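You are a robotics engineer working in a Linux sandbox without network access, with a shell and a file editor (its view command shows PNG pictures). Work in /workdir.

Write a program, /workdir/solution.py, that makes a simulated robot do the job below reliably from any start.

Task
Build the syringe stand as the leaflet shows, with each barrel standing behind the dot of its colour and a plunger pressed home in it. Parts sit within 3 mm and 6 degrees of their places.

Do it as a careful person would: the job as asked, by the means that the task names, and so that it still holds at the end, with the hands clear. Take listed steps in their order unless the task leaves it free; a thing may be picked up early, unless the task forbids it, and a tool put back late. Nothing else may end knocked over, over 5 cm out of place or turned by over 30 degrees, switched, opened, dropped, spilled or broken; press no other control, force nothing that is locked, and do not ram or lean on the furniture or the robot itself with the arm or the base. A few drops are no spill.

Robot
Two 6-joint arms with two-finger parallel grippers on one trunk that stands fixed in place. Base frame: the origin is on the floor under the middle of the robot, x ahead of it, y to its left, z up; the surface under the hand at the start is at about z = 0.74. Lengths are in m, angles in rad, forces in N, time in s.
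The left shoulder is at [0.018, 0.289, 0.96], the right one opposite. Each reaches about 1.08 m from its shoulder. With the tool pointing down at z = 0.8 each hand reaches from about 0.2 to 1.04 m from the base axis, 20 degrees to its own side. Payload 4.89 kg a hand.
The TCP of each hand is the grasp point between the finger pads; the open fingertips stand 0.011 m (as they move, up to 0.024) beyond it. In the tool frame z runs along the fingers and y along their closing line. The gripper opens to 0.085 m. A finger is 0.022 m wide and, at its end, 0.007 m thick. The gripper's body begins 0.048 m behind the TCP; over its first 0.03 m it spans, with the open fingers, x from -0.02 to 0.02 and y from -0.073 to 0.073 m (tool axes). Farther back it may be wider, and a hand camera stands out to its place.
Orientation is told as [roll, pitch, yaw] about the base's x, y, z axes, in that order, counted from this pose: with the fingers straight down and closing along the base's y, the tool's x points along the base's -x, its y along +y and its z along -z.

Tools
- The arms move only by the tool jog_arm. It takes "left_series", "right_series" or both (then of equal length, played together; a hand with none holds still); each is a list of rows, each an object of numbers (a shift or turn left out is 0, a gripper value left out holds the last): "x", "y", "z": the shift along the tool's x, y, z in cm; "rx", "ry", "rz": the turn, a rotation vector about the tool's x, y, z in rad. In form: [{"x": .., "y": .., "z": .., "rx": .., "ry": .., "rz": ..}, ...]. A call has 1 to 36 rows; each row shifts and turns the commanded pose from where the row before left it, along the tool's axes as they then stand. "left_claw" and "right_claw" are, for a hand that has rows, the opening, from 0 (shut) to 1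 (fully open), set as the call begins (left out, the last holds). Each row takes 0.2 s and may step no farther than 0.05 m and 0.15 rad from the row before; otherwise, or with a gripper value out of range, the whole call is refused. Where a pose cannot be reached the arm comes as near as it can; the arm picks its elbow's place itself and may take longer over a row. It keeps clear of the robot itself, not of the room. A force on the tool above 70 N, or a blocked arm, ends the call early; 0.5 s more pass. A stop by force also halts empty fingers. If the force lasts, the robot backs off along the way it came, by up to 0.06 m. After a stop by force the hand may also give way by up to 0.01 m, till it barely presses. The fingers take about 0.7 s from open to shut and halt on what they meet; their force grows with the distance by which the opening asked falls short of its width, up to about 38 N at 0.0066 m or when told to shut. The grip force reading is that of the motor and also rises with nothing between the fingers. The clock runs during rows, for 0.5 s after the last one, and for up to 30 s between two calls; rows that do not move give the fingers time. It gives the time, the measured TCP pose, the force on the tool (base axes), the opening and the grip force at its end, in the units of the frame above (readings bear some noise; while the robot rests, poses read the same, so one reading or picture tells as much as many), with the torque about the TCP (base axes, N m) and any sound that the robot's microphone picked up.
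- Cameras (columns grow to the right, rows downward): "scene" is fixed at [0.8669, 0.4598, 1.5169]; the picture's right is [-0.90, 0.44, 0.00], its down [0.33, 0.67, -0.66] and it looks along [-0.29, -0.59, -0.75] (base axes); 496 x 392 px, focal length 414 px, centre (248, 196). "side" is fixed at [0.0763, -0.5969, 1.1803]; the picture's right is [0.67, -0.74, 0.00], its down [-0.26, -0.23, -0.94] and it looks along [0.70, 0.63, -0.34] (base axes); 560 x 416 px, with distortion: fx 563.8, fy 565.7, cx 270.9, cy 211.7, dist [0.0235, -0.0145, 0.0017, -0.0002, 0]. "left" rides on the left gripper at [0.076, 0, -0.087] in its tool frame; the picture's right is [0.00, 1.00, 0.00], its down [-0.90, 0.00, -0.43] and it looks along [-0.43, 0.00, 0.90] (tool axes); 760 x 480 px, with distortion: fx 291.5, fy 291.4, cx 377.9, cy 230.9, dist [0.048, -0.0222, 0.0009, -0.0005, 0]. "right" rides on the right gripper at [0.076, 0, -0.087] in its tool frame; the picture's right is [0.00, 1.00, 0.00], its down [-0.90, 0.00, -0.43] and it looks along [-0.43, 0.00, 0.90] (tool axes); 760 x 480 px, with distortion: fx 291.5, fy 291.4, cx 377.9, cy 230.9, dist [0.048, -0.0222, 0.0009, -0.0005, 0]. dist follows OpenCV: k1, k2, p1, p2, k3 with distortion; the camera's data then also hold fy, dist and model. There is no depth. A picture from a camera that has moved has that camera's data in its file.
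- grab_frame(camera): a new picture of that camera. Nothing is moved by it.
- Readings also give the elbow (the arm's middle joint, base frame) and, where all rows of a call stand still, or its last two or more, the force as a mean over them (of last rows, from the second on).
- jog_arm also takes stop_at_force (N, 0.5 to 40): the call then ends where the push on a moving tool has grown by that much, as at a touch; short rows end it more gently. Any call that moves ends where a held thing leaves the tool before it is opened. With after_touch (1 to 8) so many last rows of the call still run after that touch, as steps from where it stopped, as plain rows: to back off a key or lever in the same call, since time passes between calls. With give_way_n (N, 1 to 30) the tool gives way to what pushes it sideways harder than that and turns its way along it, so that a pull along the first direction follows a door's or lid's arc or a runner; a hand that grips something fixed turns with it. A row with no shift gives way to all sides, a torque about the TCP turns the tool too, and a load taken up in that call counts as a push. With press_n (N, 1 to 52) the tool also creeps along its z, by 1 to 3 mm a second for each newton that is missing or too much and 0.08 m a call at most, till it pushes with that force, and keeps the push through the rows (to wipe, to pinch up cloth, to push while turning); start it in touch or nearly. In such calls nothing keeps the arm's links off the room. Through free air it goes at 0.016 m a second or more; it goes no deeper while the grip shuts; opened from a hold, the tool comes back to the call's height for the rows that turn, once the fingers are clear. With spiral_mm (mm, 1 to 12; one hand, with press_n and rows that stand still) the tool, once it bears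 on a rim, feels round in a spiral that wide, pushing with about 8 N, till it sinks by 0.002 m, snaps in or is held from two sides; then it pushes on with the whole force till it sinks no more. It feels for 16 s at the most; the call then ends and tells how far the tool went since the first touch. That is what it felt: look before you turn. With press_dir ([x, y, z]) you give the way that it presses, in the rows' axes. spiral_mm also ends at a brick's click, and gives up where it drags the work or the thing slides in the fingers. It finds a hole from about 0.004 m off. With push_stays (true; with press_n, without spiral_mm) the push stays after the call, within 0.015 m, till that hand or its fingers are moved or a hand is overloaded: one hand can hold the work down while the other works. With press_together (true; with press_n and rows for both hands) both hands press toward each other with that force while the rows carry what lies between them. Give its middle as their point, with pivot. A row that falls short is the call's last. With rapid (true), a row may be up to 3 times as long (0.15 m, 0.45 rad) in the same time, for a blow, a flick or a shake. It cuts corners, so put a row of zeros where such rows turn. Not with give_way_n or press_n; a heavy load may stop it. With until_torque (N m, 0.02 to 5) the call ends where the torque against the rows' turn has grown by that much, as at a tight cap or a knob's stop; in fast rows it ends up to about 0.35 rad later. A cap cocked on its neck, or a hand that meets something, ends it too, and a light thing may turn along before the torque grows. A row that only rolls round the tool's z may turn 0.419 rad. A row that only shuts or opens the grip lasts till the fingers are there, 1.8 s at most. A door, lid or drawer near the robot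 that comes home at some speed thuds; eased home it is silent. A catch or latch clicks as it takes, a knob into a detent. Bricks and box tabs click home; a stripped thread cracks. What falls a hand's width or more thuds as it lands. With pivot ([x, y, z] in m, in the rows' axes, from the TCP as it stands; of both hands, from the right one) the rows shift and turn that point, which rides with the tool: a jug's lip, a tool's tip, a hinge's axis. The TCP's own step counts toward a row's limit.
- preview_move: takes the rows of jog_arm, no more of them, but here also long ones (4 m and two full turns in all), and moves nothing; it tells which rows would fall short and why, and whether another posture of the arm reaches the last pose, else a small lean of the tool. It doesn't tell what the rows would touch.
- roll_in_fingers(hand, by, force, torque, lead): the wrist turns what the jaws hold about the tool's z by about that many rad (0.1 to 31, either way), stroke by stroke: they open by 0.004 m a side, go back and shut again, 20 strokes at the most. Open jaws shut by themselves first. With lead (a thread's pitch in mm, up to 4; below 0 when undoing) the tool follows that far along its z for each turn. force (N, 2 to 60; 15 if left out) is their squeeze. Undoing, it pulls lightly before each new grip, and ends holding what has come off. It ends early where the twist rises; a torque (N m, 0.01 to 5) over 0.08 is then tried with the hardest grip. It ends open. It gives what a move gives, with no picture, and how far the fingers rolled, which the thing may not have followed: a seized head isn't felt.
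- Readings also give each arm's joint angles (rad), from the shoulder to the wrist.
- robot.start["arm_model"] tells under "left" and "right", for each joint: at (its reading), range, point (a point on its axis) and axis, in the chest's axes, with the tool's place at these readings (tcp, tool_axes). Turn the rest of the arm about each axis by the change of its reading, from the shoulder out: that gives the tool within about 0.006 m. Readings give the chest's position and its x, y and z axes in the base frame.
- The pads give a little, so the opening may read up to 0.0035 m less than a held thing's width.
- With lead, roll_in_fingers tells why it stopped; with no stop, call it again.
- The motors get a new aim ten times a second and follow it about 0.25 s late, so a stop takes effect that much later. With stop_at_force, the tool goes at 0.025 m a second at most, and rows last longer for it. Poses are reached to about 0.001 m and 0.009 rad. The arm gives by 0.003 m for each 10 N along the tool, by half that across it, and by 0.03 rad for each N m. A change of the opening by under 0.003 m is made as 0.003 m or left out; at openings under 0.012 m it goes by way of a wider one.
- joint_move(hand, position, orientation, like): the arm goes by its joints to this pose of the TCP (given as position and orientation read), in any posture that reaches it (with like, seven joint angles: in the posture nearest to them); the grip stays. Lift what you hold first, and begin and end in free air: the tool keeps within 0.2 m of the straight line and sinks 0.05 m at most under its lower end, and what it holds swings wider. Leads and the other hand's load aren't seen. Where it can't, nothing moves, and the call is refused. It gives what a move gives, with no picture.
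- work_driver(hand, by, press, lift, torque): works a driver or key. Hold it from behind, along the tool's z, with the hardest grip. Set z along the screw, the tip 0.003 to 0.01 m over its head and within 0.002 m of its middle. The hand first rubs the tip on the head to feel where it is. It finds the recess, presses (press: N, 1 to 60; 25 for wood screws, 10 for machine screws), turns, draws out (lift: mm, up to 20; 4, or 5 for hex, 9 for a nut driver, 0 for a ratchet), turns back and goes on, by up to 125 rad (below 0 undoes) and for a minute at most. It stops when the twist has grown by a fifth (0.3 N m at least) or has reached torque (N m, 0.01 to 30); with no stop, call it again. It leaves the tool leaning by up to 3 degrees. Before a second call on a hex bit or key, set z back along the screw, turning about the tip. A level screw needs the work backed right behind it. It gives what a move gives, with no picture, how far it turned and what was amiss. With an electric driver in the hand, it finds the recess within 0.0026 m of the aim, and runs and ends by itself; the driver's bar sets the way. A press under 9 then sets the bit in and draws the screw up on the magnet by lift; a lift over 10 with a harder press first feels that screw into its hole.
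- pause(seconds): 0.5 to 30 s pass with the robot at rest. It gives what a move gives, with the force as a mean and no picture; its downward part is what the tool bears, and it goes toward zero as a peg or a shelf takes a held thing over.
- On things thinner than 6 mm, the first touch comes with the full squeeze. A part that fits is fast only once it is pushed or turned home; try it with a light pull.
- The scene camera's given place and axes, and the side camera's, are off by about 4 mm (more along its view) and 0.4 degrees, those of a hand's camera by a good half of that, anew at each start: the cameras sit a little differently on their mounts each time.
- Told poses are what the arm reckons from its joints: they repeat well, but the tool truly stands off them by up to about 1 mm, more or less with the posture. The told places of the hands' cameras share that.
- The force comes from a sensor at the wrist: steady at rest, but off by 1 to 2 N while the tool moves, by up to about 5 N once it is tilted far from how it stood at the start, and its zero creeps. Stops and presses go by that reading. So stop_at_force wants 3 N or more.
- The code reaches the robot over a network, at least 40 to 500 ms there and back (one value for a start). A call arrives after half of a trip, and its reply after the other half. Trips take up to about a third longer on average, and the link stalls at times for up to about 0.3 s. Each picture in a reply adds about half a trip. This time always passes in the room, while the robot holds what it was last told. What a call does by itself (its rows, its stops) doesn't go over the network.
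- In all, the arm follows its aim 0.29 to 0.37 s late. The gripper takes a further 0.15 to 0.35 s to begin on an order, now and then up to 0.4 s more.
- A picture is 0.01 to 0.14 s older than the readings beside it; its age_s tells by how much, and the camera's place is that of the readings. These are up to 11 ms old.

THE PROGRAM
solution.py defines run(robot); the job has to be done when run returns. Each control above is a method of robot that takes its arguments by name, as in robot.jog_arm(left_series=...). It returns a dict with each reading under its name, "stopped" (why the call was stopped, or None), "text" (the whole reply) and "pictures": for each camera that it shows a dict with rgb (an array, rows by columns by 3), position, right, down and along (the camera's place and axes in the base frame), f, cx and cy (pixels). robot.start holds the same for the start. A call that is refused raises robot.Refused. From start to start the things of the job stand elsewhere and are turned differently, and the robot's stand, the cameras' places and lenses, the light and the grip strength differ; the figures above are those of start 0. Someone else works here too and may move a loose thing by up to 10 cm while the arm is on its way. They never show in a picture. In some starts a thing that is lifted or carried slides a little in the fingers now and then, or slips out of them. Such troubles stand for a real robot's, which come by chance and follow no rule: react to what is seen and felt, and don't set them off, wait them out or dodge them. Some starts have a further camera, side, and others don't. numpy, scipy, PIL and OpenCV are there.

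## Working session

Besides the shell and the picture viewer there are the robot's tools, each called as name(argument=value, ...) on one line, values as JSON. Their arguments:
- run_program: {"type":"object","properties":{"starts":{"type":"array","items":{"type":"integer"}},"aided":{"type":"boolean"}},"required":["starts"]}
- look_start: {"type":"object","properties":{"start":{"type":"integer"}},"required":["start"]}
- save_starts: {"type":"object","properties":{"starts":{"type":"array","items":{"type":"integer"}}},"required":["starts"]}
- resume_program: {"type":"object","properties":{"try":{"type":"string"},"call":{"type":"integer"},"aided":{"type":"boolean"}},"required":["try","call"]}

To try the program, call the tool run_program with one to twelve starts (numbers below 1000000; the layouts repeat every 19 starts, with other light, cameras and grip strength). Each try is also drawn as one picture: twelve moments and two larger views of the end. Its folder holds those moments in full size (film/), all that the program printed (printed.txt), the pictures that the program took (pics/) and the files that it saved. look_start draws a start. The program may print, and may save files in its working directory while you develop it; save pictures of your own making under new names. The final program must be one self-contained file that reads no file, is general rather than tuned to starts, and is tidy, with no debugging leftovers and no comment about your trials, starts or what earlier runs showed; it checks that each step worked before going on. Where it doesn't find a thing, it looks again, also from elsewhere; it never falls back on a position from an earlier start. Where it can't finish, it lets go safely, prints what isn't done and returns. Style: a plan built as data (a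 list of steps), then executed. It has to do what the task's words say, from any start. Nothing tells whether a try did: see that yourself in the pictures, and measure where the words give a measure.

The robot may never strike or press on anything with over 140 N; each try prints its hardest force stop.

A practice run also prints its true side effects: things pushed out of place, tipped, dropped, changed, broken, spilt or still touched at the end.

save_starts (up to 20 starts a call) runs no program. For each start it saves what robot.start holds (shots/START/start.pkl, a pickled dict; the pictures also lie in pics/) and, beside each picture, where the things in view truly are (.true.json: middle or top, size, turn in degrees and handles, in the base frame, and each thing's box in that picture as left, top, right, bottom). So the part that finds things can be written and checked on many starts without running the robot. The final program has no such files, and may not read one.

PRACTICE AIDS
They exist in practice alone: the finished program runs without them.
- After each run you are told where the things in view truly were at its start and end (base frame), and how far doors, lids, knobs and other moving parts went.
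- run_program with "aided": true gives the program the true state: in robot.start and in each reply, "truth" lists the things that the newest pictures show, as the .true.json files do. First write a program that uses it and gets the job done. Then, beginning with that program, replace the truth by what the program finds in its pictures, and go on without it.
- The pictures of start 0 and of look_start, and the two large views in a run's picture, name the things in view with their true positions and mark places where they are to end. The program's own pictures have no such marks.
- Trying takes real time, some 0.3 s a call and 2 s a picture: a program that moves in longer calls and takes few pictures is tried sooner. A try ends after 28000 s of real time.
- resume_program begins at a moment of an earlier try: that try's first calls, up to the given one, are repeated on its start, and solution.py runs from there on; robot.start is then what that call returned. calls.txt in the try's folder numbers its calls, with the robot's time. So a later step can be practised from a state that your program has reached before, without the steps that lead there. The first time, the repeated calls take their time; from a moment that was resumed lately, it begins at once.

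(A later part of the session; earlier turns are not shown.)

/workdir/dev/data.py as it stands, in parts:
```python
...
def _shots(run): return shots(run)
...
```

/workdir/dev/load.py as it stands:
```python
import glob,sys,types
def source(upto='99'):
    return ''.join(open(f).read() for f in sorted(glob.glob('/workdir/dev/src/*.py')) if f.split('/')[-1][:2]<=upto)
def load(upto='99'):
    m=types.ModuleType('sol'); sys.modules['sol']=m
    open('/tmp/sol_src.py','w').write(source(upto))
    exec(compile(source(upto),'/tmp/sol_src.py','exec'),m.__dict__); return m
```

View /workdir/runs/038_start3008/film.png

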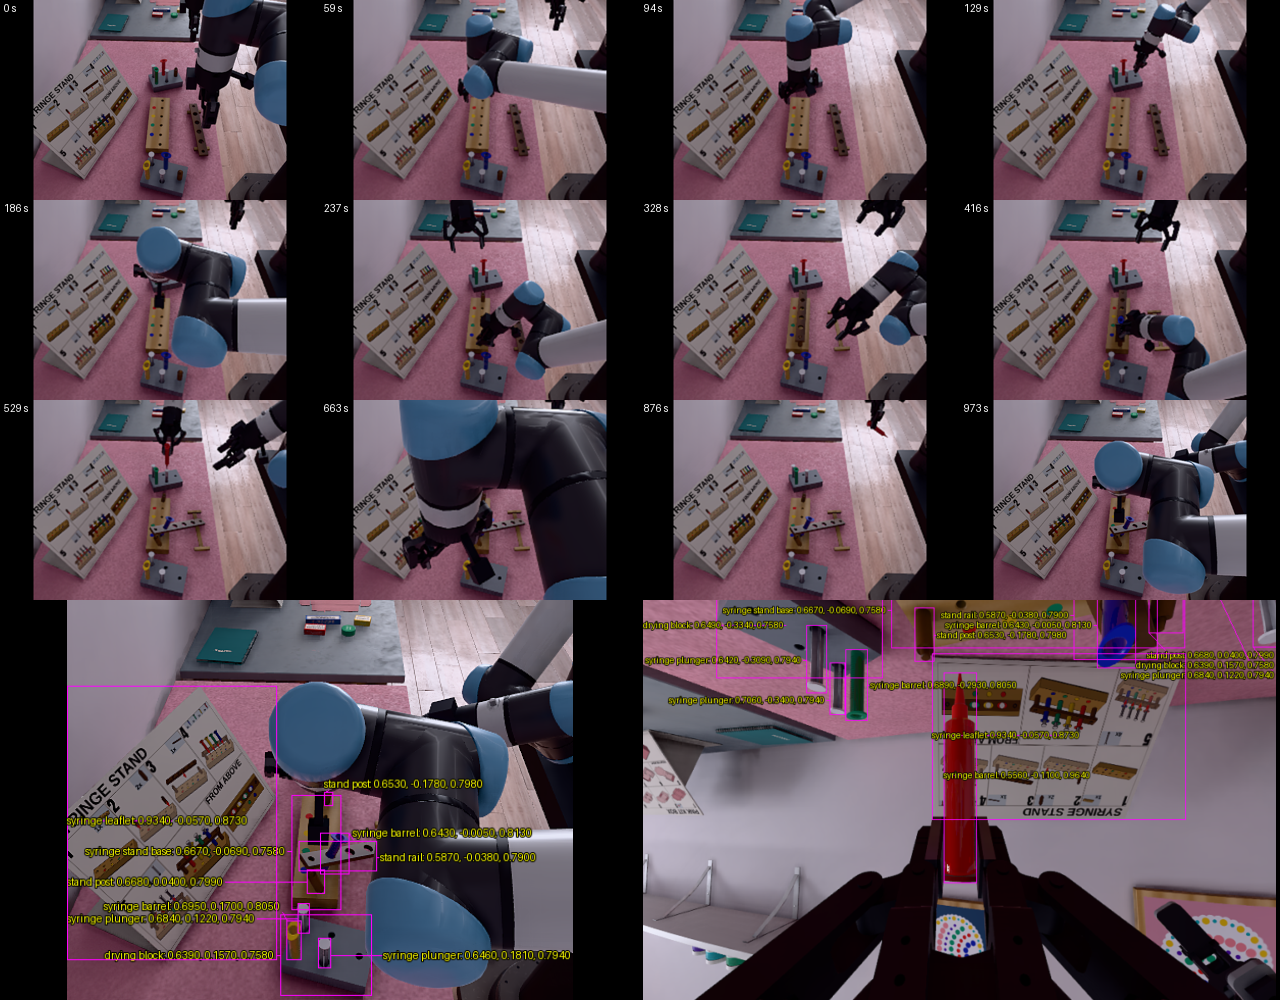

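```bash
cd /workdir; sed -n 66,136p runs/038_start3008/log.txt | cut -c1-210; sed -n 125,156p runs/038_start3008/calls.txt | cut -c1-170
```

```text
 297.8 104     track lr base q 0.81 c 0.93 err  -0.6  -0.1  -0.5 dyaw 0.3  
 297.8 104     load 60 q [0.7  0.71 0.7  0.71 0.69 0.71 0.7  0.71] moved 0.1 0.2 err  -0.8  -0.9  -1.3 rel  -0.1  -0.8  -0.8 dyaw 0.1 lean 0.2/0 op 0.0341 mid 0.6
 306.2 105       * 10 (left hand): F  [-0.6, -0.8, 0.8] [0.6569, -0.0691, 0.8358]
 306.2 107     track lr base q 0.84 c 0.80 err  -0.5   0.2  -0.3 dyaw 0.3  
 306.2 107     load 60 q [0.67 0.71 0.67 0.71 0.65 0.71 0.65 0.71] moved 0.2 0.2 err  -0.7  -1.1  -1.0 rel  -0.1  -1.3  -0.7 dyaw -0.0 lean 0.3/0 op 0.0341 mid 0.6
 306.2 107   insert True 0.656 -0.070 0.837 r0 t-0 h-91 height -0.7
 306.2 107   let_go
 316.6 111     track lr base q 0.86 c 0.86 err  -0.7  -0.4  -0.7 dyaw 0.4  
 316.6 111     track lr rail q 0.87 c 0.85 err  -0.8  -0.9  -1.3 rel  -0.0  -0.5  -0.6 dyaw 0.2 lean 0.2/0  
 316.6 111 == build in the blue barrel 0.069
 316.6 111   fetch left 0.627 0.128 0.842 r0 t50 h32 ahead 12.0
 330.0 114     track l block q 0.86 c 0.94 err  -0.9   1.1   0.1 dyaw 0.1  
 336.4 117     track l block q 0.79 c 0.94 err  -0.8   0.9   0.0 dyaw 0.1  
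 336.4 117     track ll blue barrel q 0.94 c 0.85 err   0.1   0.2  -0.5 rel   0.8   0.6   0.2 dyaw 4.0 lean 0.6/0  
 342.5 119   fetched op 0.0172
 344.6 120   bring
 352.9 122     watch 0.564 -0.161 1.083 r0 t40 h60
 352.9 124     track r base q 0.75 c 0.79 err  -0.9   1.1  -1.0 dyaw 0.5  
 352.9 124     track l base q 0.74 c 0.93 err  -0.3  -0.8  -1.6 dyaw 0.3  
 352.9 124     track lr rail q 0.77 c 0.95 err  -0.2  -1.3  -1.8 rel   0.1  -0.5  -0.2 dyaw 0.1 lean 0.1/0  
 352.9 124     load 12 q [0.87 0.93 0.88 0.93 0.89 0.92 0.85 0.91] moved 0.9 0.6 err   0.0  -0.4  -0.3 rel   0.3   0.4   1.3 dyaw 3.4 lean 0.8/1 op 0.0172 mid 0.7
 352.9 124   line_up
 361.0 128     track lr base q 0.75 c 0.87 err  -0.6  -1.1  -1.1 dyaw 0.2  
 361.0 128     load 12 q [0.9 0.9 0.9 0.9 0.9 0.9 0.9 0.9] moved 0.4 0.1 err  -0.5  -0.2  -0.4 rel   0.1   0.9   0.6 dyaw 3.3 lean 0.2/0 op 0.0172 mid 0.5
 367.2 129       * 20 (left hand): F  [-0.7, -4.8, 1.6] [0.6523, 0.0041, 0.8909]
 367.2 131     track lr base q 0.70 c 0.83 err  -0.8  -0.3  -0.5 dyaw 0.2  
 367.2 131     load 12 q [0.96 0.9  0.96 0.9  0.85 0.89 0.86 0.88] moved 0.3 0.2 err  -0.1  -0.3  -0.6 rel   0.7  -0.0  -0.1 dyaw 3.1 lean 0.3/0 op 0.0172 mid 0.5
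 367.2 131   insert False 0.652 0.003 0.893 r-0 t50 h-46 height 50.4
 370.8 134     track lr base q 0.70 c 0.86 err  -0.7  -1.5  -0.8 dyaw 0.2  
 370.8 134     load 12 q [0.87 0.9  0.87 0.9  0.89 0.9  0.88 0.9 ] moved 0.2 0.4 err  -0.3  -0.4  -0.2 rel   0.3   1.2   0.6 dyaw 2.9 lean 0.1/0 op 0.0172 mid 0.6
 370.8 134   line_up
 373.9 137     track lr base q 0.73 c 0.87 err  -0.6  -1.4  -0.8 dyaw 0.2  
 373.9 137     load 12 q [0.85 0.9  0.83 0.9  0.85 0.9  0.89 0.9 ] moved 0.1 0.1 err   0.0  -0.1  -0.2 rel   0.6   1.3   0.6 dyaw 2.8 lean 0.1/0 op 0.0172 mid 0.5
 380.2 138       * 20 (left hand): F  [-0.8, -5.5, 1.9] [0.6522, 0.0041, 0.8908]
 380.2 140     track lr base q 0.72 c 0.86 err  -0.7  -0.3  -0.5 dyaw 0.2  
 380.2 140     load 12 q [0.87 0.89 0.9  0.89 0.87 0.89 0.88 0.89] moved 2.9 1.4 err   0.3  -1.1  -2.4 rel   0.9  -0.9  -1.9 dyaw 2.3 lean 1.4/0 op 0.0172 mid 0.6
 380.2 140   insert False 0.651 0.003 0.893 r-0 t50 h-46 height 48.6
 383.9 143     track lr base q 0.71 c 0.88 err  -0.6  -1.3  -1.0 dyaw 0.2  
 383.9 143     load 12 q [0.9  0.89 0.89 0.89 0.89 0.89 0.9  0.89] moved 2.9 1.2 err  -0.5   0.1  -0.6 rel   0.1   1.4   0.4 dyaw 2.2 lean 0.2/0 op 0.0172 mid 0.6
 383.9 143   line_up
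 387.0 146     track lr base q 0.71 c 0.85 err  -0.6  -1.3  -1.0 dyaw 0.2  
 387.0 146     load 12 q [0.9  0.9  0.9  0.9  0.88 0.9  0.84 0.89] moved 0.3 0.3 err  -0.5   0.2  -0.8 rel   0.2   1.5   0.3 dyaw 2.1 lean 0.1/0 op 0.0172 mid 0.6
 393.2 147       * 20 (left hand): F  [-0.1, -5.4, 0.4] [0.6518, 0.004, 0.8906]
 393.2 147     spiral
 415.9 150     track lr base q 0.73 c 0.84 err  -0.6  -0.2  -0.1 dyaw 0.1  
 415.9 150     load 12 q [0.89 0.75 0.9  0.75 0.88 0.77 0.89 0.75] moved 2.7 1.1 err  -0.0  -1.0  -2.1 rel   0.6  -0.9  -2.0 dyaw 1.9 lean 1.2/0 op 0.0172 mid 0.6
 415.9 150   insert True 0.651 0.004 0.853 r-0 t50 h-43 height 8.5
 415.9 150   let_go
 423.4 154     track lr base q 0.41 c 0.60 err  -0.6  -1.2  -0.1 dyaw 0.1  MISSING
 423.4 154 !!!! track the base is not where it was fits [0.75 0.41 0.6 ]
 423.4 154   recover
 435.9 157   take_stock
 450.3 165     track lrlr base q 0.42 c 0.79 err  -0.6  -1.2  -0.1 dyaw 0.1  MISSING
 450.3 165     track lrlr block q 0.90 c 0.98 err  -1.9   0.2  -0.3 dyaw 0.2  
 450.3 165     track lrlr block q 0.90 c 0.96 err  -2.3   0.7   0.1 dyaw 0.2  
 450.3 165     track lrlr leaflet q 0.62 c 0.97   
 475.7 173     track lrlrlrlr base q 0.43 c 0.78 err  -0.6  -1.2  -0.1 dyaw 0.1  MISSING
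 475.7 173     track lrlrlrlr block q 0.88 c 0.97 err  -2.0  -0.0  -0.3 dyaw 0.2  
 475.7 173     track lrlrlrlr block q 0.90 c 0.94 err  -2.3   0.7   0.2 dyaw 0.3  
 475.7 173     track lrlrlrlr leaflet q 0.57 c 0.97   
 475.7 173 == build in the blue barrel 0.069
 475.7 173 == build in the red barrel -0.069
 475.7 173   fetch right 0.649 -0.358 0.840 r0 t45 h12 ahead 12.0
 503.1 176     track r block q 0.95 c 0.92 err  -2.3   0.7  -0.3 dyaw 0.3  
 509.4 179     track r block q 0.92 c 0.95 err  -1.3   1.0  -0.3 dyaw 0.3  
 509.4 179     track rr red barrel q 0.99 c 0.92 err  -1.4   0.0  -1.0 rel  -0.7   1.2  -0.9 dyaw -1.2 lean 0.1/0  
 515.4 181   fetched op 0.0172
 517.5 182   bring
 529.4 185     watch 0.477 -0.092 1.084 r0 t40 h-15
 529.4 187     track l base q 0.35 c 0.67 err  -0.6  -1.2  -0.1 dyaw 0.1  MISSING
 529.4 187 !!!! track the base is not where it was fits [0.92 0.35 0.67]
125 357.1 s jog_arm
126 361.0 s jog_arm
127 361.2 s grab_frame
128 361.5 s grab_frame
129 367.2 s jog_arm
130 367.4 s grab_frame
131 367.8 s grab_frame
132 370.8 s jog_arm
133 371.0 s grab_frame
134 371.4 s grab_frame
135 373.9 s jog_arm
136 374.2 s grab_frame
137 374.6 s grab_frame
138 380.2 s jog_arm
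139 380.5 s grab_frame
140 380.8 s grab_frame
141 383.9 s jog_arm
142 384.1 s grab_frame
143 384.4 s grab_frame
144 387.0 s jog_arm
145 387.3 s grab_frame
146 387.6 s grab_frame
147 393.2 s jog_arm
148 415.9 s jog_arm
149 416.2 s grab_frame
150 416.6 s grab_frame
151 419.9 s jog_arm
152 423.4 s jog_arm
153 423.6 s grab_frame
154 424.1 s grab_frame
155 426.3 s jog_arm
156 431.0 s jog_arm
```

```bash
cd /workdir/dev; cat data.py | head -70; python - <<'E'
import os; os.environ['UPTO']='99'
from data import *
import data
sh={s['call']:s for s in data._shots('038_start3008')}
ims=[np.ascontiguousarray(sh[c]['pic']['rgb']) for c in (130,131,149,150,153,154)]
im=np.vstack([np.hstack(ims[k:k+2]) for k in (0,2,4)])
cv2.imwrite('/workdir/view/a.png',im[...,::-1])
for c in (111,124,128,131,140,147,150,154):
    if c in sh:
        print(c,[(u['name'][6:12],u['centre'],u['yaw'],u['tilt']) for u in sh[c]['truth'] if u['name'] in('stand rail','stand post','syringe stand base') or (u['name']=='syringe barrel' and abs(u['centre'][1])<.05)])
E
```

```text
import sys,pickle,numpy as np,cv2; sys.path.insert(0,'/workdir/dev')
from load import load; from truth import truth,start; from shots import shots
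import os
S=load(os.environ.get('UPTO','59')); globals().update({k:v for k,v in S.__dict__.items() if not k.startswith('__')})
class FakeHand:
    def __init__(s,st,side):
        s.side=side; s.pose=tool_pose(st[side+'_position'],st[side+'_orientation']); s.mount=inverse(s.pose)@camera_pose(st['pictures'][side]); s.mount_error=np.eye(4); s.arm_error=np.zeros(3); s.opening=.0853; s.load=None
def world(s):
    T=truth(s%19); th=[]
    g=lambda n:[t for t in T if t['name']==n]
    b=g('syringe stand base')[0]; base=Thing('base',level(*b['centre'][:2],TABLE,b['yaw']*DEG))
    b=g('stand rail')[0]; rail=Thing('rail',level(*b['centre'][:2],TABLE+.012,b['yaw']*DEG)); th=[base,rail,Thing('rest',raised(rail.pose,-.012))]
    for p in g('stand post'):
        yaw=p['yaw']*DEG; blk=Thing('block',level(*p['centre'][:2],TABLE,yaw)@frame((0,.052,0))); th.append(blk)
        cols=iter(('blue','yellow') if p['centre'][1]>0 else ('red','green'))
        for k,x,y,z,t in BLOCK_SLOTS: th.append(Thing(k,level(x,y,z,t),blk,next(cols) if k=='barrel' else ''))
    for b in g('syringe leaflet'): th.append(Thing('leaflet',level(*b['centre'][:2],TABLE,b['yaw']*DEG)@frame((0,-.0965,0))))
    return th
def start_views(s):
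    st=start(s); H=[FakeHand(st,side) for side in('left','right')]; V=[View(st['pictures'][h.side],h,gripper_solids(h.pose,.0853)) for h in H]
    for v in V: v.hand.table_tone=table_tone(v)
    return V
def run_views(run):
    s=int(run.split('start')[1]); st=start(s if s<39 else s%19); H={side:FakeHand(st,side) for side in('left','right')}; out=[]
    for sh in shots(run):
        h=H[sh['side']]; h.opening=sh['opening']; v=View(sh['pic'],h,sh.get('solids') or gripper_solids(sh['tool'],sh['opening'])); v.shot=sh; out.append(v)
        if not hasattr(h,'table_tone'): h.table_tone=table_tone(v)
    return out,H
def shot_things(v):
    th=[Thing(k,p,None,c) for k,c,p,h in v.shot['things']]
    for t,(k,c,p,h) in zip(th,v.shot['things']):
        if h=='hand': v.hand.pose=v.shot['tool']; t.put(p,v.hand)
    for t,(k,c,p,h) in zip(th,v.shot['things']):
        if h is not None and h!='hand': t.put(p,th[h])
    return th
def draw(v,group,scene,z=2,crop=True):
    im=cv2.resize(v.rgb.clip(0,255).astype(np.uint8),None,fx=z,fy=z,interpolation=cv2.INTER_CUBIC)
    off=np.arange(-2,2.1,.5); p,sl,ch,co=edge_samples(v,group,scene,off); f,c=nearest_edges(ch,co,off); px=v.project(p)
    for (x,y),ff,cc in zip(px,f,c):
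        cv2.circle(im,(int(((x+.5)*z-.5)*16),int(((y+.5)*z-.5)*16)),12,(0,255,0) if abs(ff)<1 and cc>CLEAR_EDGE/2 else (255,255,0) if cc<=CLEAR_EDGE/2 else (255,0,0),-1,cv2.LINE_AA,4)
    if crop and len(px):
        a=(px.min(0)-12).clip(0).astype(int)*z; b=(px.max(0)+12).astype(int)*z; im=im[a[1]:b[1],a[0]:b[0]]
    return im
def sheet(ims,name='a',W=1600):
    rows=[[]]
    for im in ims:
        if sum(i.shape[1] for i in rows[-1])+im.shape[1]>W and rows[-1]: rows.append([])
        rows[-1].append(im[:,:W])
    out=[]
    for r in rows:
        h=max(i.shape[0] for i in r); x=np.hstack([np.pad(i,((0,h-i.shape[0]),(0,0),(0,0))) for i in r]); out.append(np.pad(x,((0,0),(0,W-x.shape[1]),(0,0))))
    cv2.imwrite(f'/workdir/view/{name}.png',np.vstack(out)[...,::-1])
def LEVEL(mm,deg,z=.001): return np.array([mm/1e3,mm/1e3,z,0,0,deg*DEG])
def calibrated(run):
    V,H=run_views(run)
    for side in H:
        vs=[v for v in V if v.shot['tag']=='calib' and v.hand.side==side]; th=shot_things(vs[0]); b=th[0]; p0=b.pose
        q=fit(vs,[b],th,b.pose,LEVEL(3,1,.0007),calibrate=True); H[side].report=(q,np.round((b.pose-p0)[:3,3]*1e3,1),round((yaw_of(b.pose)-yaw_of(p0))/DEG,2))
    return V,H
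def twist(P): return np.r_[P[:3,3]*1e3,Rotation.from_matrix(P[:3,:3]).as_rotvec()/DEG]

# ---- new format (runs >= 015)
def new_views(run):
    s=int(run.split('start')[1]); st=start(s%19); out=[]
    for sh in shots(run):
        h=FakeHand(st,sh['side']); h.opening=sh['opening']; h.pose=sh['tool']; h.mount_error=sh['mount_error']; h.table_tone=sh['table_tone']
        v=View(sh['pic'],h,[Solid(p,hf,r) for p,hf,r in sh['solids']]); v.shot=sh; out.append(v)
    return out
def new_things(v,hands):
    th=[Thing(k,p,None,c) for k,c,p,h in v.shot['things']]
111 [('e stan', [0.667, -0.07, 0.758], 89.0, 0), ('post', [0.658, 0.042, 0.797], -91.0, 0), ('post', [0.656, -0.182, 0.797], -61.0, 0), ('rail', [0.657, -0.07, 0.823], -91.0, 0)]
124 [('e stan', [0.667, -0.07, 0.758], 89.0, 0), ('post', [0.658, 0.042, 0.797], -91.0, 0), ('post', [0.656, -0.182, 0.797], -61.0, 0), ('rail', [0.657, -0.07, 0.823], -91.0, 0)]
128 [('e stan', [0.667, -0.07, 0.758], 89.0, 0), ('post', [0.658, 0.042, 0.797], -91.0, 0), ('post', [0.656, -0.182, 0.797], -61.0, 0), ('rail', [0.657, -0.07, 0.823], -91.0, 0), ('e barr', [0.657, -0.002, 0.893], -94.0, 0)]
131 [('e stan', [0.667, -0.07, 0.758], 89.0, 0), ('post', [0.658, 0.042, 0.797], -91.0, 0), ('post', [0.656, -0.182, 0.797], -61.0, 0), ('rail', [0.657, -0.071, 0.823], -91.0, 0), ('e barr', [0.658, -0.002, 0.855], -94.0, 0)]
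140 [('e stan', [0.667, -0.07, 0.758], 89.0, 0), ('post', [0.658, 0.042, 0.797], -91.0, 0), ('post', [0.656, -0.182, 0.797], -61.0, 0), ('rail', [0.657, -0.071, 0.823], -91.0, 0), ('e barr', [0.658, -0.002, 0.855], -94.0, 0)]
150 [('e stan', [0.667, -0.07, 0.758], 89.0, 0), ('post', [0.659, 0.042, 0.797], -89.0, 0), ('post', [0.656, -0.182, 0.797], -60.0, 0), ('rail', [0.657, -0.07, 0.823], -91.0, 0), ('e barr', [0.658, -0.001, 0.815], -92.0, 0)]
154 [('e stan', [0.667, -0.069, 0.758], 89.0, 0), ('post', [0.667, 0.04, 0.799], -105.0, 22), ('post', [0.653, -0.178, 0.798], -60.0, 9), ('rail', [0.592, -0.034, 0.805], -143.0, 17), ('e barr', [0.647, 0.006, 0.817], -169.0, 15)]
```

View /workdir/view/a.png

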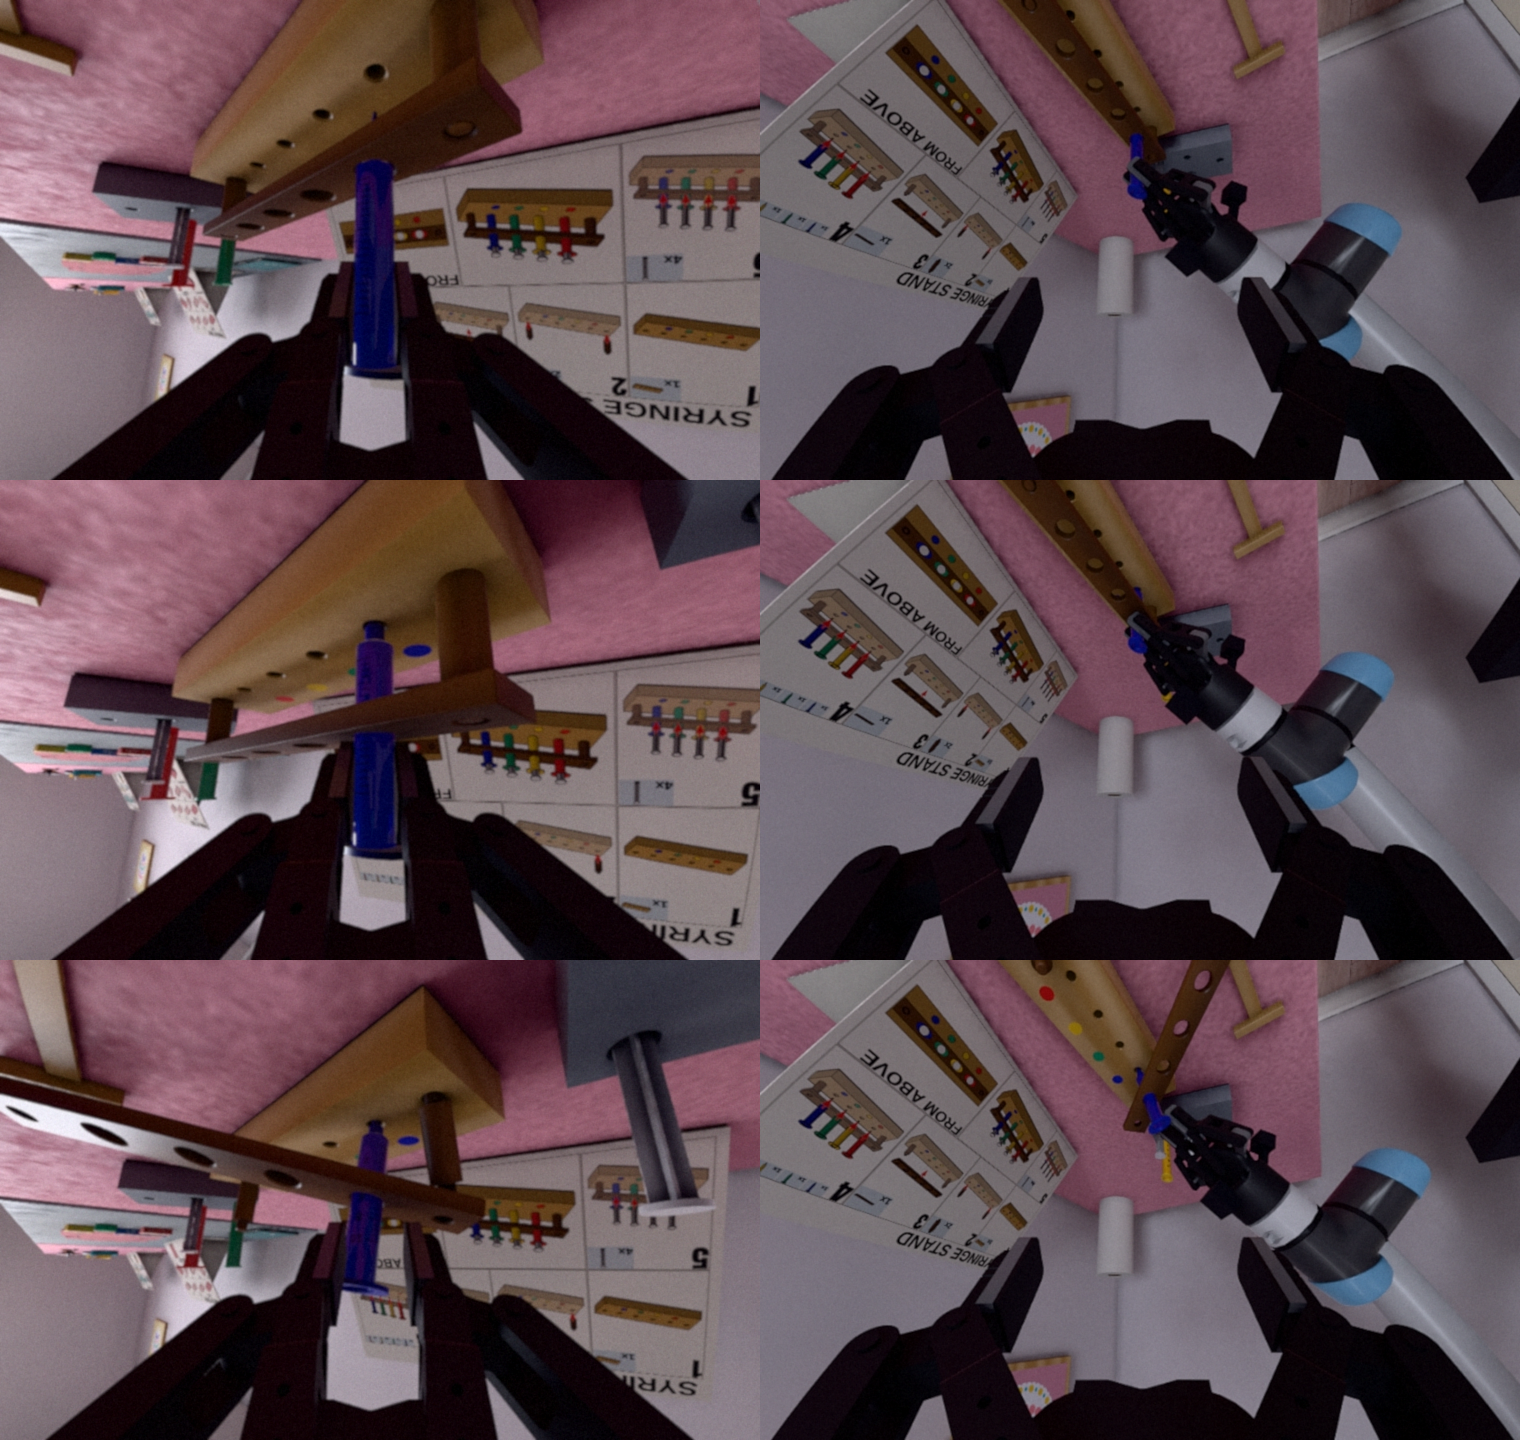

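```bash
cd /workdir; cat dev/src/20_shapes.py | sed -n 1,110p; grep -n "def release_height" -A22 dev/src/30_planning.py; cat > solution.py <<'E'
import numpy as np
from scipy.spatial.transform import Rotation as R
def run(robot):
    s=robot.start
    r=robot.pause(seconds=1); print(r['left_position'],r['left_force'],r['left_wrist_torque'],r['left_joint angles'])
    A=R.from_euler('xyz',r['left_orientation']).as_matrix()@np.diag([-1,1,-1.])
    def go(d,n=1,**k):
        v=A.T@np.array(d)*100
        r=robot.jog_arm(left_series=[dict(x=v[0],y=v[1],z=v[2])]*n+[{}]*3,**k)
        T=[(u['name'][6:10],u['centre']) for u in robot.grab_frame(camera='left').get('truth',[]) if u['name']=='stand rail' or u['name']=='syringe barrel' and abs(u['centre'][1])<.05]
        print(r['left_position'],r['left_force'],r['left_wrist_torque'],r['stopped'],T)
    go((0,0,-.003),9)
    for k in range(10): go((0,0,-.002))
E
```

```text
# -------------------------------------------------------------------------------- the kit

TABLE = 0.74
CLEAR_HEIGHT = TABLE + 0.16         # above all parts, wherever they stand
SLAB = 0.036                        # height of the base and of the drying blocks
HOLE_ROW, DOT_ROW, DOT_RADIUS = 0.010, -0.0237, 0.0077
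POST_HOLES = (-0.112, 0.112)
BARREL_HOLES = (-0.069, -0.023, 0.023, 0.069)
COLOURS = ("red", "yellow", "green", "blue")
REST_HEIGHT = 0.012
LEAFLET_LEAN = 25 * DEG

# Height of each part's foot over the table once it is built in.
SEATED = {"post": 0.026, "rail": 0.078, "barrel": 0.007, "plunger": 0.040}
# The places in a drying block: kind, x, y, height of the foot, turn.
BLOCK_SLOTS = (("post", 0.0, -0.052, 0.026, 0.0),
               ("barrel", 0.025, 0.002, 0.007, 90 * DEG), ("barrel", -0.025, 0.052, 0.007, 0.0),
               ("plunger", -0.025, 0.002, 0.004, 0.0), ("plunger", 0.025, 0.052, 0.004, 0.0))


@dataclass(frozen=True, eq=False)
class Solid:
    """A box, or a drum round its z axis that may be oval and may widen toward its top."""
    pose: np.ndarray
    half: np.ndarray
    round: bool = False
    flare: float = 1.0


def box(x, y, z):
    low, high = np.array([x, y, z], float).T
    return Solid(frame((low + high) / 2), (high - low) / 2)


def drum(low, high, radius, across=None, flare=1.0):
    return Solid(frame((0, 0, (low + high) / 2)), np.array([radius, across or radius, (high - low) / 2]), True, flare)


def leaflet_face(width=0.42, length=0.292):
    foot = nudge([0, 0, 0, -LEAFLET_LEAN, 0, 0])
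    return Solid(foot @ frame((0, 0.001, length / 2)), np.array([width / 2, 0.001, length / 2]))


SOLIDS = {
    "base": [box((-0.13, 0.13), (-0.0425, 0.0425), (0, SLAB))],
    "block": [box((-0.0475, 0.0475), (-0.0725, 0.0725), (0, SLAB))],
    "rail": [box((-0.127, 0.127), (-0.017, 0.017), (0, 0.010))],
    "rest": [box((x - 0.006, x + 0.006), (-0.03, 0.03), (0, REST_HEIGHT)) for x in (-0.092, 0.092)]
            + [box((-0.086, 0.086), (-0.006, 0.006), (0, 0.004))],
    "leaflet": [leaflet_face()],
    "post": [drum(0, 0.010, 0.0048), drum(0.010, 0.052, 0.0088), drum(0.052, 0.0611, 0.0048)],
    "barrel": [drum(0, 0.020, 0.0007, flare=4), drum(0.020, 0.030, 0.0047), drum(0.030, 0.1133, 0.0081),
               drum(0.1133, 0.1152, 0.0168, 0.0104)],
    "plunger": [drum(0, 0.008, 0.0068), box((-0.0065, 0.0065), (-0.0007, 0.0007), (0.008, 0.098)),
                box((-0.0007, 0.0007), (-0.0065, 0.0065), (0.008, 0.098)), drum(0.0982, 0.1007, 0.0095)],
}
LENGTH = {"post": 0.0615, "rail": 0.010, "barrel": 0.115, "plunger": 0.1005}
GRIP_WIDTH = {"post": 0.018, "rail": 0.034, "barrel": 0.0174, "plunger": 0.0127}
FLANGE_WIDTH = 0.0208
# Circles on top faces (holes, dots, the bore): x, y, z, radius.
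RINGS = {
    "base": [(x, DOT_ROW, SLAB, DOT_RADIUS) for x in BARREL_HOLES],
    "block": [(x, y, SLAB, 0.0078 if kind == "plunger" else 0.0056) for kind, x, y, _, _ in BLOCK_SLOTS],
    "rail": [(x, 0, 0.010, 0.0097) for x in BARREL_HOLES] + [(x, 0, 0.010, 0.006) for x in POST_HOLES],
    "barrel": [(0, 0, 0.115, 0.0078)],
}


def placed_solids(kind, pose):
    return [Solid(pose @ s.pose, s.half, s.round, s.flare) for s in SOLIDS[kind]]


@dataclass(eq=False)
class Thing:
    """Its place is counted from its holder (a block, the base, a barrel, a hand), or else from the robot."""
    kind: str
    place: np.ndarray
    holder: object = None
    colour: str = ""
    stands: list = field(default_factory=list)      # the holders and places that it may have dropped into

    @property
    def pose(self):
        return self.holder.pose @ self.place if self.holder else self.place

    @property
    def middle(self):
        return carry(self.pose, LENGTH.get(self.kind, SLAB) / 2 * UP)

    @property
    def name(self):
        return f"{self.colour} {self.kind}".strip()

    @property
    def tone(self):
        """What colour it is found by; the rest is found by the rail on it."""
        return self.colour or ("rail" if self.kind == "rest" else self.kind)

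    @property
    def solids(self):
        return placed_solids(self.kind, self.pose)

    @property
    def stand(self):
        """The base or the block that it stands in, if any."""
        if not isinstance(self.holder, Thing):
            return None
        return self.holder if self.holder.kind in ("base", "block") else self.holder.stand

    @property
121:def release_height(kind, grip):
122-    """How far over its seat a part is let go, so that the fingers stay off the rail or the flange below."""
123-    floor = {"barrel": ENTRY["barrel"], "plunger": ENTRY["plunger"]}.get(kind)
124-    if floor is None:
125-        return 0.0
126-    return max(0.0, floor + 0.004 - lowest(grip, hand_solids(round(GRIP_WIDTH[kind], 3))[:1]))
127-
128-
129-def pick_stations(kind, tool, slide):
130-    wide, shut = GRIP_WIDTH[kind] + JAW_PLAY[kind], GRIP_WIDTH[kind]
131-    return ([(backed(tool, APPROACH * k / 4), wide) for k in range(5)] + [(raised(backed(tool, APPROACH), 0.025), wide)]
132-            + [(pose, shut) for pose in between(tool, shifted(tool, slide), 0.015, 1)]
133-            + [(shifted(tool, slide + height * UP), shut) for height in (0.015, 0.03, 0.06)])
134-
135-
136-def way_out(kind, tool):
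137-    """How the opened hand leaves a part. From a barrel it goes level, so that the flange rides down the fingers."""
138-    if kind != "barrel":
139-        return [backed(tool, APPROACH)]
140-    back = -tool[:3, 2] * (1, 1, 0)
141-    clear = shifted(tool, 0.028 * back / np.linalg.norm(back))
142-    return [clear, backed(clear, 0.025)]
143-
```

resume_program(try="038_start3008", call=128, aided=true)

```text
start 3008: the program ran to its end; ended at 388 s after 23 calls; force stops 0; side effects: barrel blue is still touched; picture: runs/039_start3008/film.png
truly, at the start (base frame, m): syringe stand base middle [0.668, -0.072, 0.758], turned 90.0 degrees; stand post middle [0.588, 0.169, 0.797], turned -103.0 degrees; stand post middle [0.6, -0.351, 0.797], turned -71.0 degrees; stand rail middle [0.509, -0.057, 0.757], turned -84.0 degrees; syringe barrel middle [0.659, -0.356, 0.805], turned 19.0 degrees; syringe barrel middle [0.695, 0.17, 0.805], turned -103.0 degrees; syringe barrel middle [0.689, -0.293, 0.805], turned -71.0 degrees; syringe barrel middle [0.635, 0.133, 0.805], turned -13.0 degrees; syringe plunger middle [0.706, -0.34, 0.794], turned -71.0 degrees; syringe plunger middle [0.684, 0.122, 0.794], turned -103.0 degrees; syringe plunger middle [0.642, -0.309, 0.794], turned -71.0 degrees; syringe plunger middle [0.646, 0.181, 0.794], turned -103.0 degrees; drying block middle [0.649, -0.334, 0.758], turned -71.0 degrees; drying block middle [0.639, 0.157, 0.758], turned -103.0 degrees; rail rest middle [0.509, -0.057, 0.746], turned -84.0 degrees
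truly, at the end (base frame, m): syringe stand base middle [0.667, -0.07, 0.758], turned 89.0 degrees; stand post middle [0.658, 0.042, 0.797], turned -91.0 degrees; stand post middle [0.656, -0.182, 0.797], turned -61.0 degrees; stand rail middle [0.657, -0.07, 0.823], turned -91.0 degrees; syringe barrel middle [0.659, -0.356, 0.805], turned 19.0 degrees; syringe barrel middle [0.695, 0.17, 0.805], turned -103.0 degrees; syringe barrel middle [0.689, -0.293, 0.805], turned -71.0 degrees; syringe barrel middle [0.657, -0.002, 0.846], turned -94.0 degrees; syringe plunger middle [0.706, -0.34, 0.794], turned -71.0 degrees; syringe plunger middle [0.684, 0.122, 0.794], turned -103.0 degrees; syringe plunger middle [0.642, -0.309, 0.794], turned -71.0 degrees; syringe plunger middle [0.646, 0.181, 0.794], turned -103.0 degrees; drying block middle [0.639, 0.157, 0.758], turned -103.0 degrees; rail rest middle [0.508, -0.058, 0.746], turned -84.0 degrees; syringe leaflet middle [0.934, -0.057, 0.873], turned -111.0 degrees; drying block middle [0.649, -0.334, 0.758], turned -71.0 degrees
[0.6509, 0.0045, 0.9294] [0.1, -5.6, 1.3] [0.66, 0.06, 0.38] [0.302, 0.538, 0.0, 1.95, 3.29, 1.201, -0.335]
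[0.6509, 0.0043, 0.9027] [0.2, -4.9, 1.0] [0.59, 0.04, 0.32] None [('rail', [0.657, -0.07, 0.823]), ('e ba', [0.657, -0.002, 0.866])]
[0.6507, 0.0045, 0.9004] [0.3, -5.3, 1.4] [0.66, 0.07, 0.33] None [('rail', [0.657, -0.07, 0.823]), ('e ba', [0.657, -0.002, 0.864])]
[0.6509, 0.0046, 0.8982] [0.2, -5.6, 1.5] [0.67, 0.09, 0.36] None [('rail', [0.657, -0.07, 0.823]), ('e ba', [0.657, -0.002, 0.862])]
[0.6507, 0.0043, 0.8963] [0.2, -5.7, 1.1] [0.66, 0.06, 0.37] None [('rail', [0.657, -0.07, 0.823]), ('e ba', [0.657, -0.002, 0.86])]
[0.6506, 0.0043, 0.8944] [-0.5, -5.5, 1.5] [0.66, 0.02, 0.42] None [('rail', [0.657, -0.07, 0.823]), ('e ba', [0.657, -0.002, 0.858])]
[0.6508, 0.0043, 0.8923] [-0.4, -5.2, 0.9] [0.59, -0.03, 0.39] None [('rail', [0.657, -0.07, 0.823]), ('e ba', [0.657, -0.002, 0.856])]
[0.6508, 0.0046, 0.8908] [0.3, -5.1, 3.1] [0.7, 0.08, 0.37] None [('rail', [0.657, -0.07, 0.823]), ('e ba', [0.657, -0.002, 0.855])]
[0.6509, 0.0047, 0.8883] [-0.7, -5.5, 1.9] [0.7, 0.03, 0.44] None [('rail', [0.657, -0.07, 0.823]), ('e ba', [0.657, -0.002, 0.852])]
[0.6508, 0.0046, 0.8863] [-0.6, -5.2, 1.0] [0.63, -0.04, 0.41] None [('rail', [0.657, -0.07, 0.823]), ('e ba', [0.657, -0.002, 0.85])]
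[0.6509, 0.0047, 0.884] [-0.6, -5.4, 1.5] [0.67, -0.01, 0.42] None [('rail', [0.657, -0.07, 0.823]), ('e ba', [0.657, -0.002, 0.848])]
[0.6505, 0.0046, 0.8824] [-0.3, -5.3, 1.2] [0.62, 0.01, 0.38] None [('rail', [0.657, -0.07, 0.823]), ('e ba', [0.657, -0.002, 0.846])]
```

```bash
cd /workdir; grep -c 'insert False' runs/0{28,37,38}*/log.txt | grep -v ':0'; grep -B3 'insert False' runs/0{28,37,38}*/log.txt | grep '\*\|insert' | cut -c1-170; echo; grep -h 'insert True' runs/03[78]*/log.txt | awk '{print $NF}' | sort -n | awk '{a[int($1/2)*2]++} END{for(k in a) print k,a[k]}' | sort -n | tr '\n' ';'; echo; cat dev/drops.py; sed -n 110,256p dev/src/20_shapes.py | grep -n 'def \|^[A-Z_]* =' ; sed -n 1,60p dev/src/30_planning.py
```

```text
runs/028_start28/log.txt:3
runs/028_start31/log.txt:1
runs/037_start1035/log.txt:2
runs/037_start1058/log.txt:1
runs/037_start606/log.txt:1
runs/038_start3002/log.txt:1
runs/038_start3004/log.txt:1
runs/038_start3005/log.txt:1
runs/038_start3008/log.txt:2
runs/028_start28/log.txt- 388.3 132       * 19 (right hand): F  [4.1, 0.0, -2.6] [0.8779, -0.1709, 0.8891]
runs/028_start28/log.txt: 388.3 134   insert False 0.879 -0.172 0.889 r-0 t45 h81 height 50.2
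runs/028_start28/log.txt- 402.1 141       * 19 (right hand): F  [4.6, -0.3, -1.8] [0.8779, -0.1699, 0.89]
runs/028_start28/log.txt: 402.1 143   insert False 0.880 -0.171 0.889 r-0 t45 h81 height 50.7
runs/028_start28/log.txt- 492.4 177       * 18 (left hand): F  [1.2, -0.8, 0.2] [0.8801, -0.0218, 0.8891]
runs/028_start28/log.txt: 492.4 179   insert False 0.881 -0.020 0.890 r-0 t45 h-69 height 51.4
runs/028_start31/log.txt- 404.0 133       * 20 (left hand): F  [0.8, 0.8, -1.4] [0.933, -0.0422, 0.8924]
runs/028_start31/log.txt: 404.0 135   insert False 0.934 -0.042 0.892 r-1 t46 h-46 height 50.6
runs/037_start1035/log.txt- 335.7 125       * 20 (right hand): F  [-0.5, 0.7, 0.0] [0.8766, -0.172, 0.8887]
runs/037_start1035/log.txt: 335.7 127   insert False 0.877 -0.171 0.890 r-1 t45 h80 height 50.4
runs/037_start1035/log.txt- 413.5 158       * 20 (left hand): F  [-1.0, 0.0, -1.3] [0.8792, -0.0205, 0.8891]
runs/037_start1035/log.txt: 413.5 160   insert False 0.878 -0.019 0.889 r-0 t45 h-69 height 47.2
runs/037_start1058/log.txt- 411.7 157       * 19 (left hand): F  [1.8, -1.0, 1.8] [0.941, 0.0115, 0.8886]
runs/037_start1058/log.txt: 411.7 159   insert False 0.940 0.011 0.889 r-0 t51 h-19 height 50.4
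runs/037_start606/log.txt- 450.3 178       * 20 (right hand): F  [-0.4, -1.0, -1.0] [0.7382, -0.1031, 0.8858]
runs/037_start606/log.txt: 450.3 180   insert False 0.738 -0.103 0.885 r0 t40 h-23 height 49.7
runs/038_start3002/log.txt- 426.8 154       * 19 (right hand): F  [-0.1, 1.7, -0.9] [0.7456, -0.0202, 0.8922]
runs/038_start3002/log.txt: 426.8 156   insert False 0.746 -0.022 0.892 r0 t49 h86 height 50.1
runs/038_start3004/log.txt- 335.8 125       * 19 (left hand): F  [-0.8, 1.2, 0.2] [0.8489, -0.004, 0.8899]
runs/038_start3004/log.txt: 335.8 127   insert False 0.848 -0.003 0.890 r-1 t44 h-52 height 51.3
runs/038_start3005/log.txt- 331.8 127       * 19 (right hand): F  [-0.2, -0.4, 0.4] [0.8281, 0.1527, 0.892]
runs/038_start3005/log.txt: 331.8 129   insert False 0.829 0.153 0.892 r-0 t50 h77 height 50.5
runs/038_start3008/log.txt- 367.2 129       * 20 (left hand): F  [-0.7, -4.8, 1.6] [0.6523, 0.0041, 0.8909]
runs/038_start3008/log.txt: 367.2 131   insert False 0.652 0.003 0.893 r-0 t50 h-46 height 50.4
runs/038_start3008/log.txt- 380.2 138       * 20 (left hand): F  [-0.8, -5.5, 1.9] [0.6522, 0.0041, 0.8908]
runs/038_start3008/log.txt: 380.2 140   insert False 0.651 0.003 0.893 r-0 t50 h-46 height 48.6

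-32 2;-30 3;-24 1;0 48;8 1;10 1;12 9;14 12;16 6;18 17;20 17;22 6;24 6;26 18;28 16;30 20;32 7;34 1;


# forced drops (dev): open the fingers at random moments of some steps
D.most=12; D.plan=None; D.nb=0
_follow=Hand.follow
def follow(self,poses,opening=None,**o):
    if D.plan is None:
        r=np.random.default_rng(int(abs(np.sum(self.robot.start['pictures']['scene']['rgb'][::50,::50].astype(int)))))
        D.plan={int(k):[r.choice(['lift','carry','carry','hover']),r.random()] for k in (r.integers(1,3),3,r.integers(4,8),r.integers(8,12))}; L('drops',D.plan)
    p=D.plan.get(D.nb)
    if p and self.load and opening is None:
        w=D.where; ph='lift' if 'fetch' in w else 'carry' if 'bring' in w else 'hover' if 'line_up' in w else ''
        if ph==p[0] and len(poses)>2:
            del D.plan[D.nb]; k=1+int(p[1]*(len(poses)-1)); _follow(self,poses[:k],**o); L('  DROP',ph,self.load.name,np.round(self.load.middle,3)); print('forced drop',ph,self.load.name)
            z=[dict(x=0.)]*3
            self.robot.jog_arm(**{self.side+'_series':z,self.side+'_claw':float(GRIP_WIDTH[self.load.kind]+.008)/FULL_OPENING}); self.robot.jog_arm(**{self.side+'_series':z,self.side+'_claw':0.})
            poses=poses[k:]
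    return _follow(self,poses,opening,**o)
Hand.follow=follow
wrapm(Builder,'fetch')
_bi=Builder.build_in; D.seen=[]
def build_in(self,step):
    if step not in D.seen: D.seen.append(step)
    D.nb=D.seen.index(step)+1; return _bi(self,step)
Builder.build_in=build_in
2:    def in_barrel(self):
5:    def put(self, pose, holder):
9:    def rides_on(self, other):
13:def solids_of(things, but=None):
18:def skin(kind):
35:FULL_OPENING = 0.0853
36:FINGERTIP = 0.024                   # beyond the TCP, with the jaws nearly shut
39:def link(start, end, half_width, half_thickness):
47:def hand_solids(opening):
68:def gripper_solids(pose, opening):
74:def rod_solid(start, end, radius):
79:def box_gap(points, solids):
88:def touch(one, other):
92:def lowest(pose, solids):
97:def hand_low(pose, opening, load=()):
103:def rod_gap(points, start, end):
111:    def __init__(self, model, chest):
121:    def posture(self, pose):
# -------------------------------------------------------------------------------- room and reach

MIN_REACH, MIN_GAP = 0.012, 0.002
APPROACH = 0.045                    # the last stretch to a part, along the fingers
HOVER = 0.008                       # of a part's foot over the hole that it goes into
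# How far a part is lifted to be free of a block; how high over its seat its foot meets the first hole.
DRAW_OUT = {"post": 0.018, "rail": 0.02, "barrel": 0.037, "plunger": 0.04}
ENTRY = {"post": 0.010, "rail": 0.0095, "barrel": 0.081, "plunger": 0.082}
JAW_PLAY = {"post": 0.014, "rail": 0.016, "barrel": 0.011, "plunger": 0.013}
TIP_GRIPS = ((2.0, 65, 0.0205), (2.1, 60, 0.0215), (2.2, 70, 0.020), (2.4, 55, 0.0225))     # cost, tilt, point ahead
PUSH_LEANS = ((0, 0), (0, 20), (0, -20), (0, 35), (0, -35), (20, 0), (-20, 0), (30, 0), (-30, 0))     # roll, tilt


class Room:
    """Tells how much room a hand has among some things, between two side bounds and beside the other arm's rods.
    The slack is added to all margins."""

    def __init__(self, things, sides, rods, slack):
        self.points = np.vstack([carry(t.pose, skin(t.kind)) for t in things] + [np.zeros((0, 3))])
        self.solids, self.sides, self.rods, self.slack = solids_of(things), sides, rods, slack

    def gap(self, pose, opening, load=()):
        local = (self.points - pose[:3, 3]) @ pose[:3, :3]
        near = local[(np.abs(local) < (0.17, 0.12, 0.3)).all(axis=1) & (local[:, 2] < 0.17)]
        gap = box_gap(near, load) if load else np.inf
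        near = near[(near[:, 2] < 0.06) & (near[:, 0] < 0.13)]
        near[:, 1] = np.abs(near[:, 1])
        return min(gap, box_gap(near, hand_solids(round(opening, 3))), hand_low(pose, opening, load) - TABLE + 0.002)

    def arm_gap(self, pose, links):
        """The room of wrist and forearm, less the margin that they need beyond the hand's."""
        gap = min(min(z - TABLE, y - self.sides[0], self.sides[1] - y) - radius
                  for *ends, radius in links for _, y, z in ends)
        for start, end, radius in links if len(self.points) else ():
            gap = min(gap, rod_gap(self.points, start, end) - radius)
        gripper = (pose[:3, 3], links[0][0], 0.07)
        own = [(np.linspace(start, end, 8), radius) for start, end, radius in links + [gripper]]
        for (points, thickness), (start, end, radius) in itertools.product(own, self.rods):
            gap = min(gap, rod_gap(points, start, end) - radius - thickness)
        return gap - 0.012

    def margins(self, arm, stations, load=()):
        """The least room and the least reach to spare over stations (pose, opening)."""
        postures = [arm.posture(pose) for pose, _ in stations]
        reach = min(spare for spare, _ in postures)
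        if reach < 0:
            return -1.0, reach
        gap = np.inf
        for pose, opening in stations:
            gap = min(gap, self.gap(pose, opening, load)) if gap > -MIN_GAP else gap
        for (pose, _), (_, links) in zip(stations, postures):
            gap = min(gap, self.arm_gap(pose, links)) if gap > -MIN_GAP else gap
        return gap + self.slack, reach + self.slack

    def slide_out(self, part):
        """The shortest level shift after which a part can be lifted without catching on anything."""
        points, best = carry(part.pose, skin(part.kind)) + 0.002 * UP, (-np.inf, 0 * UP)
        least = min(box_gap(points, self.solids), 0.003) - 0.0015
        for distance, heading in itertools.product((0, 0.008, 0.02, 0.04, 0.07, 0.11), range(0, 360, 20)):
            shift, cost = distance * level(0, 0, 0, heading * DEG)[:3, 0], 0.02 * distance
```

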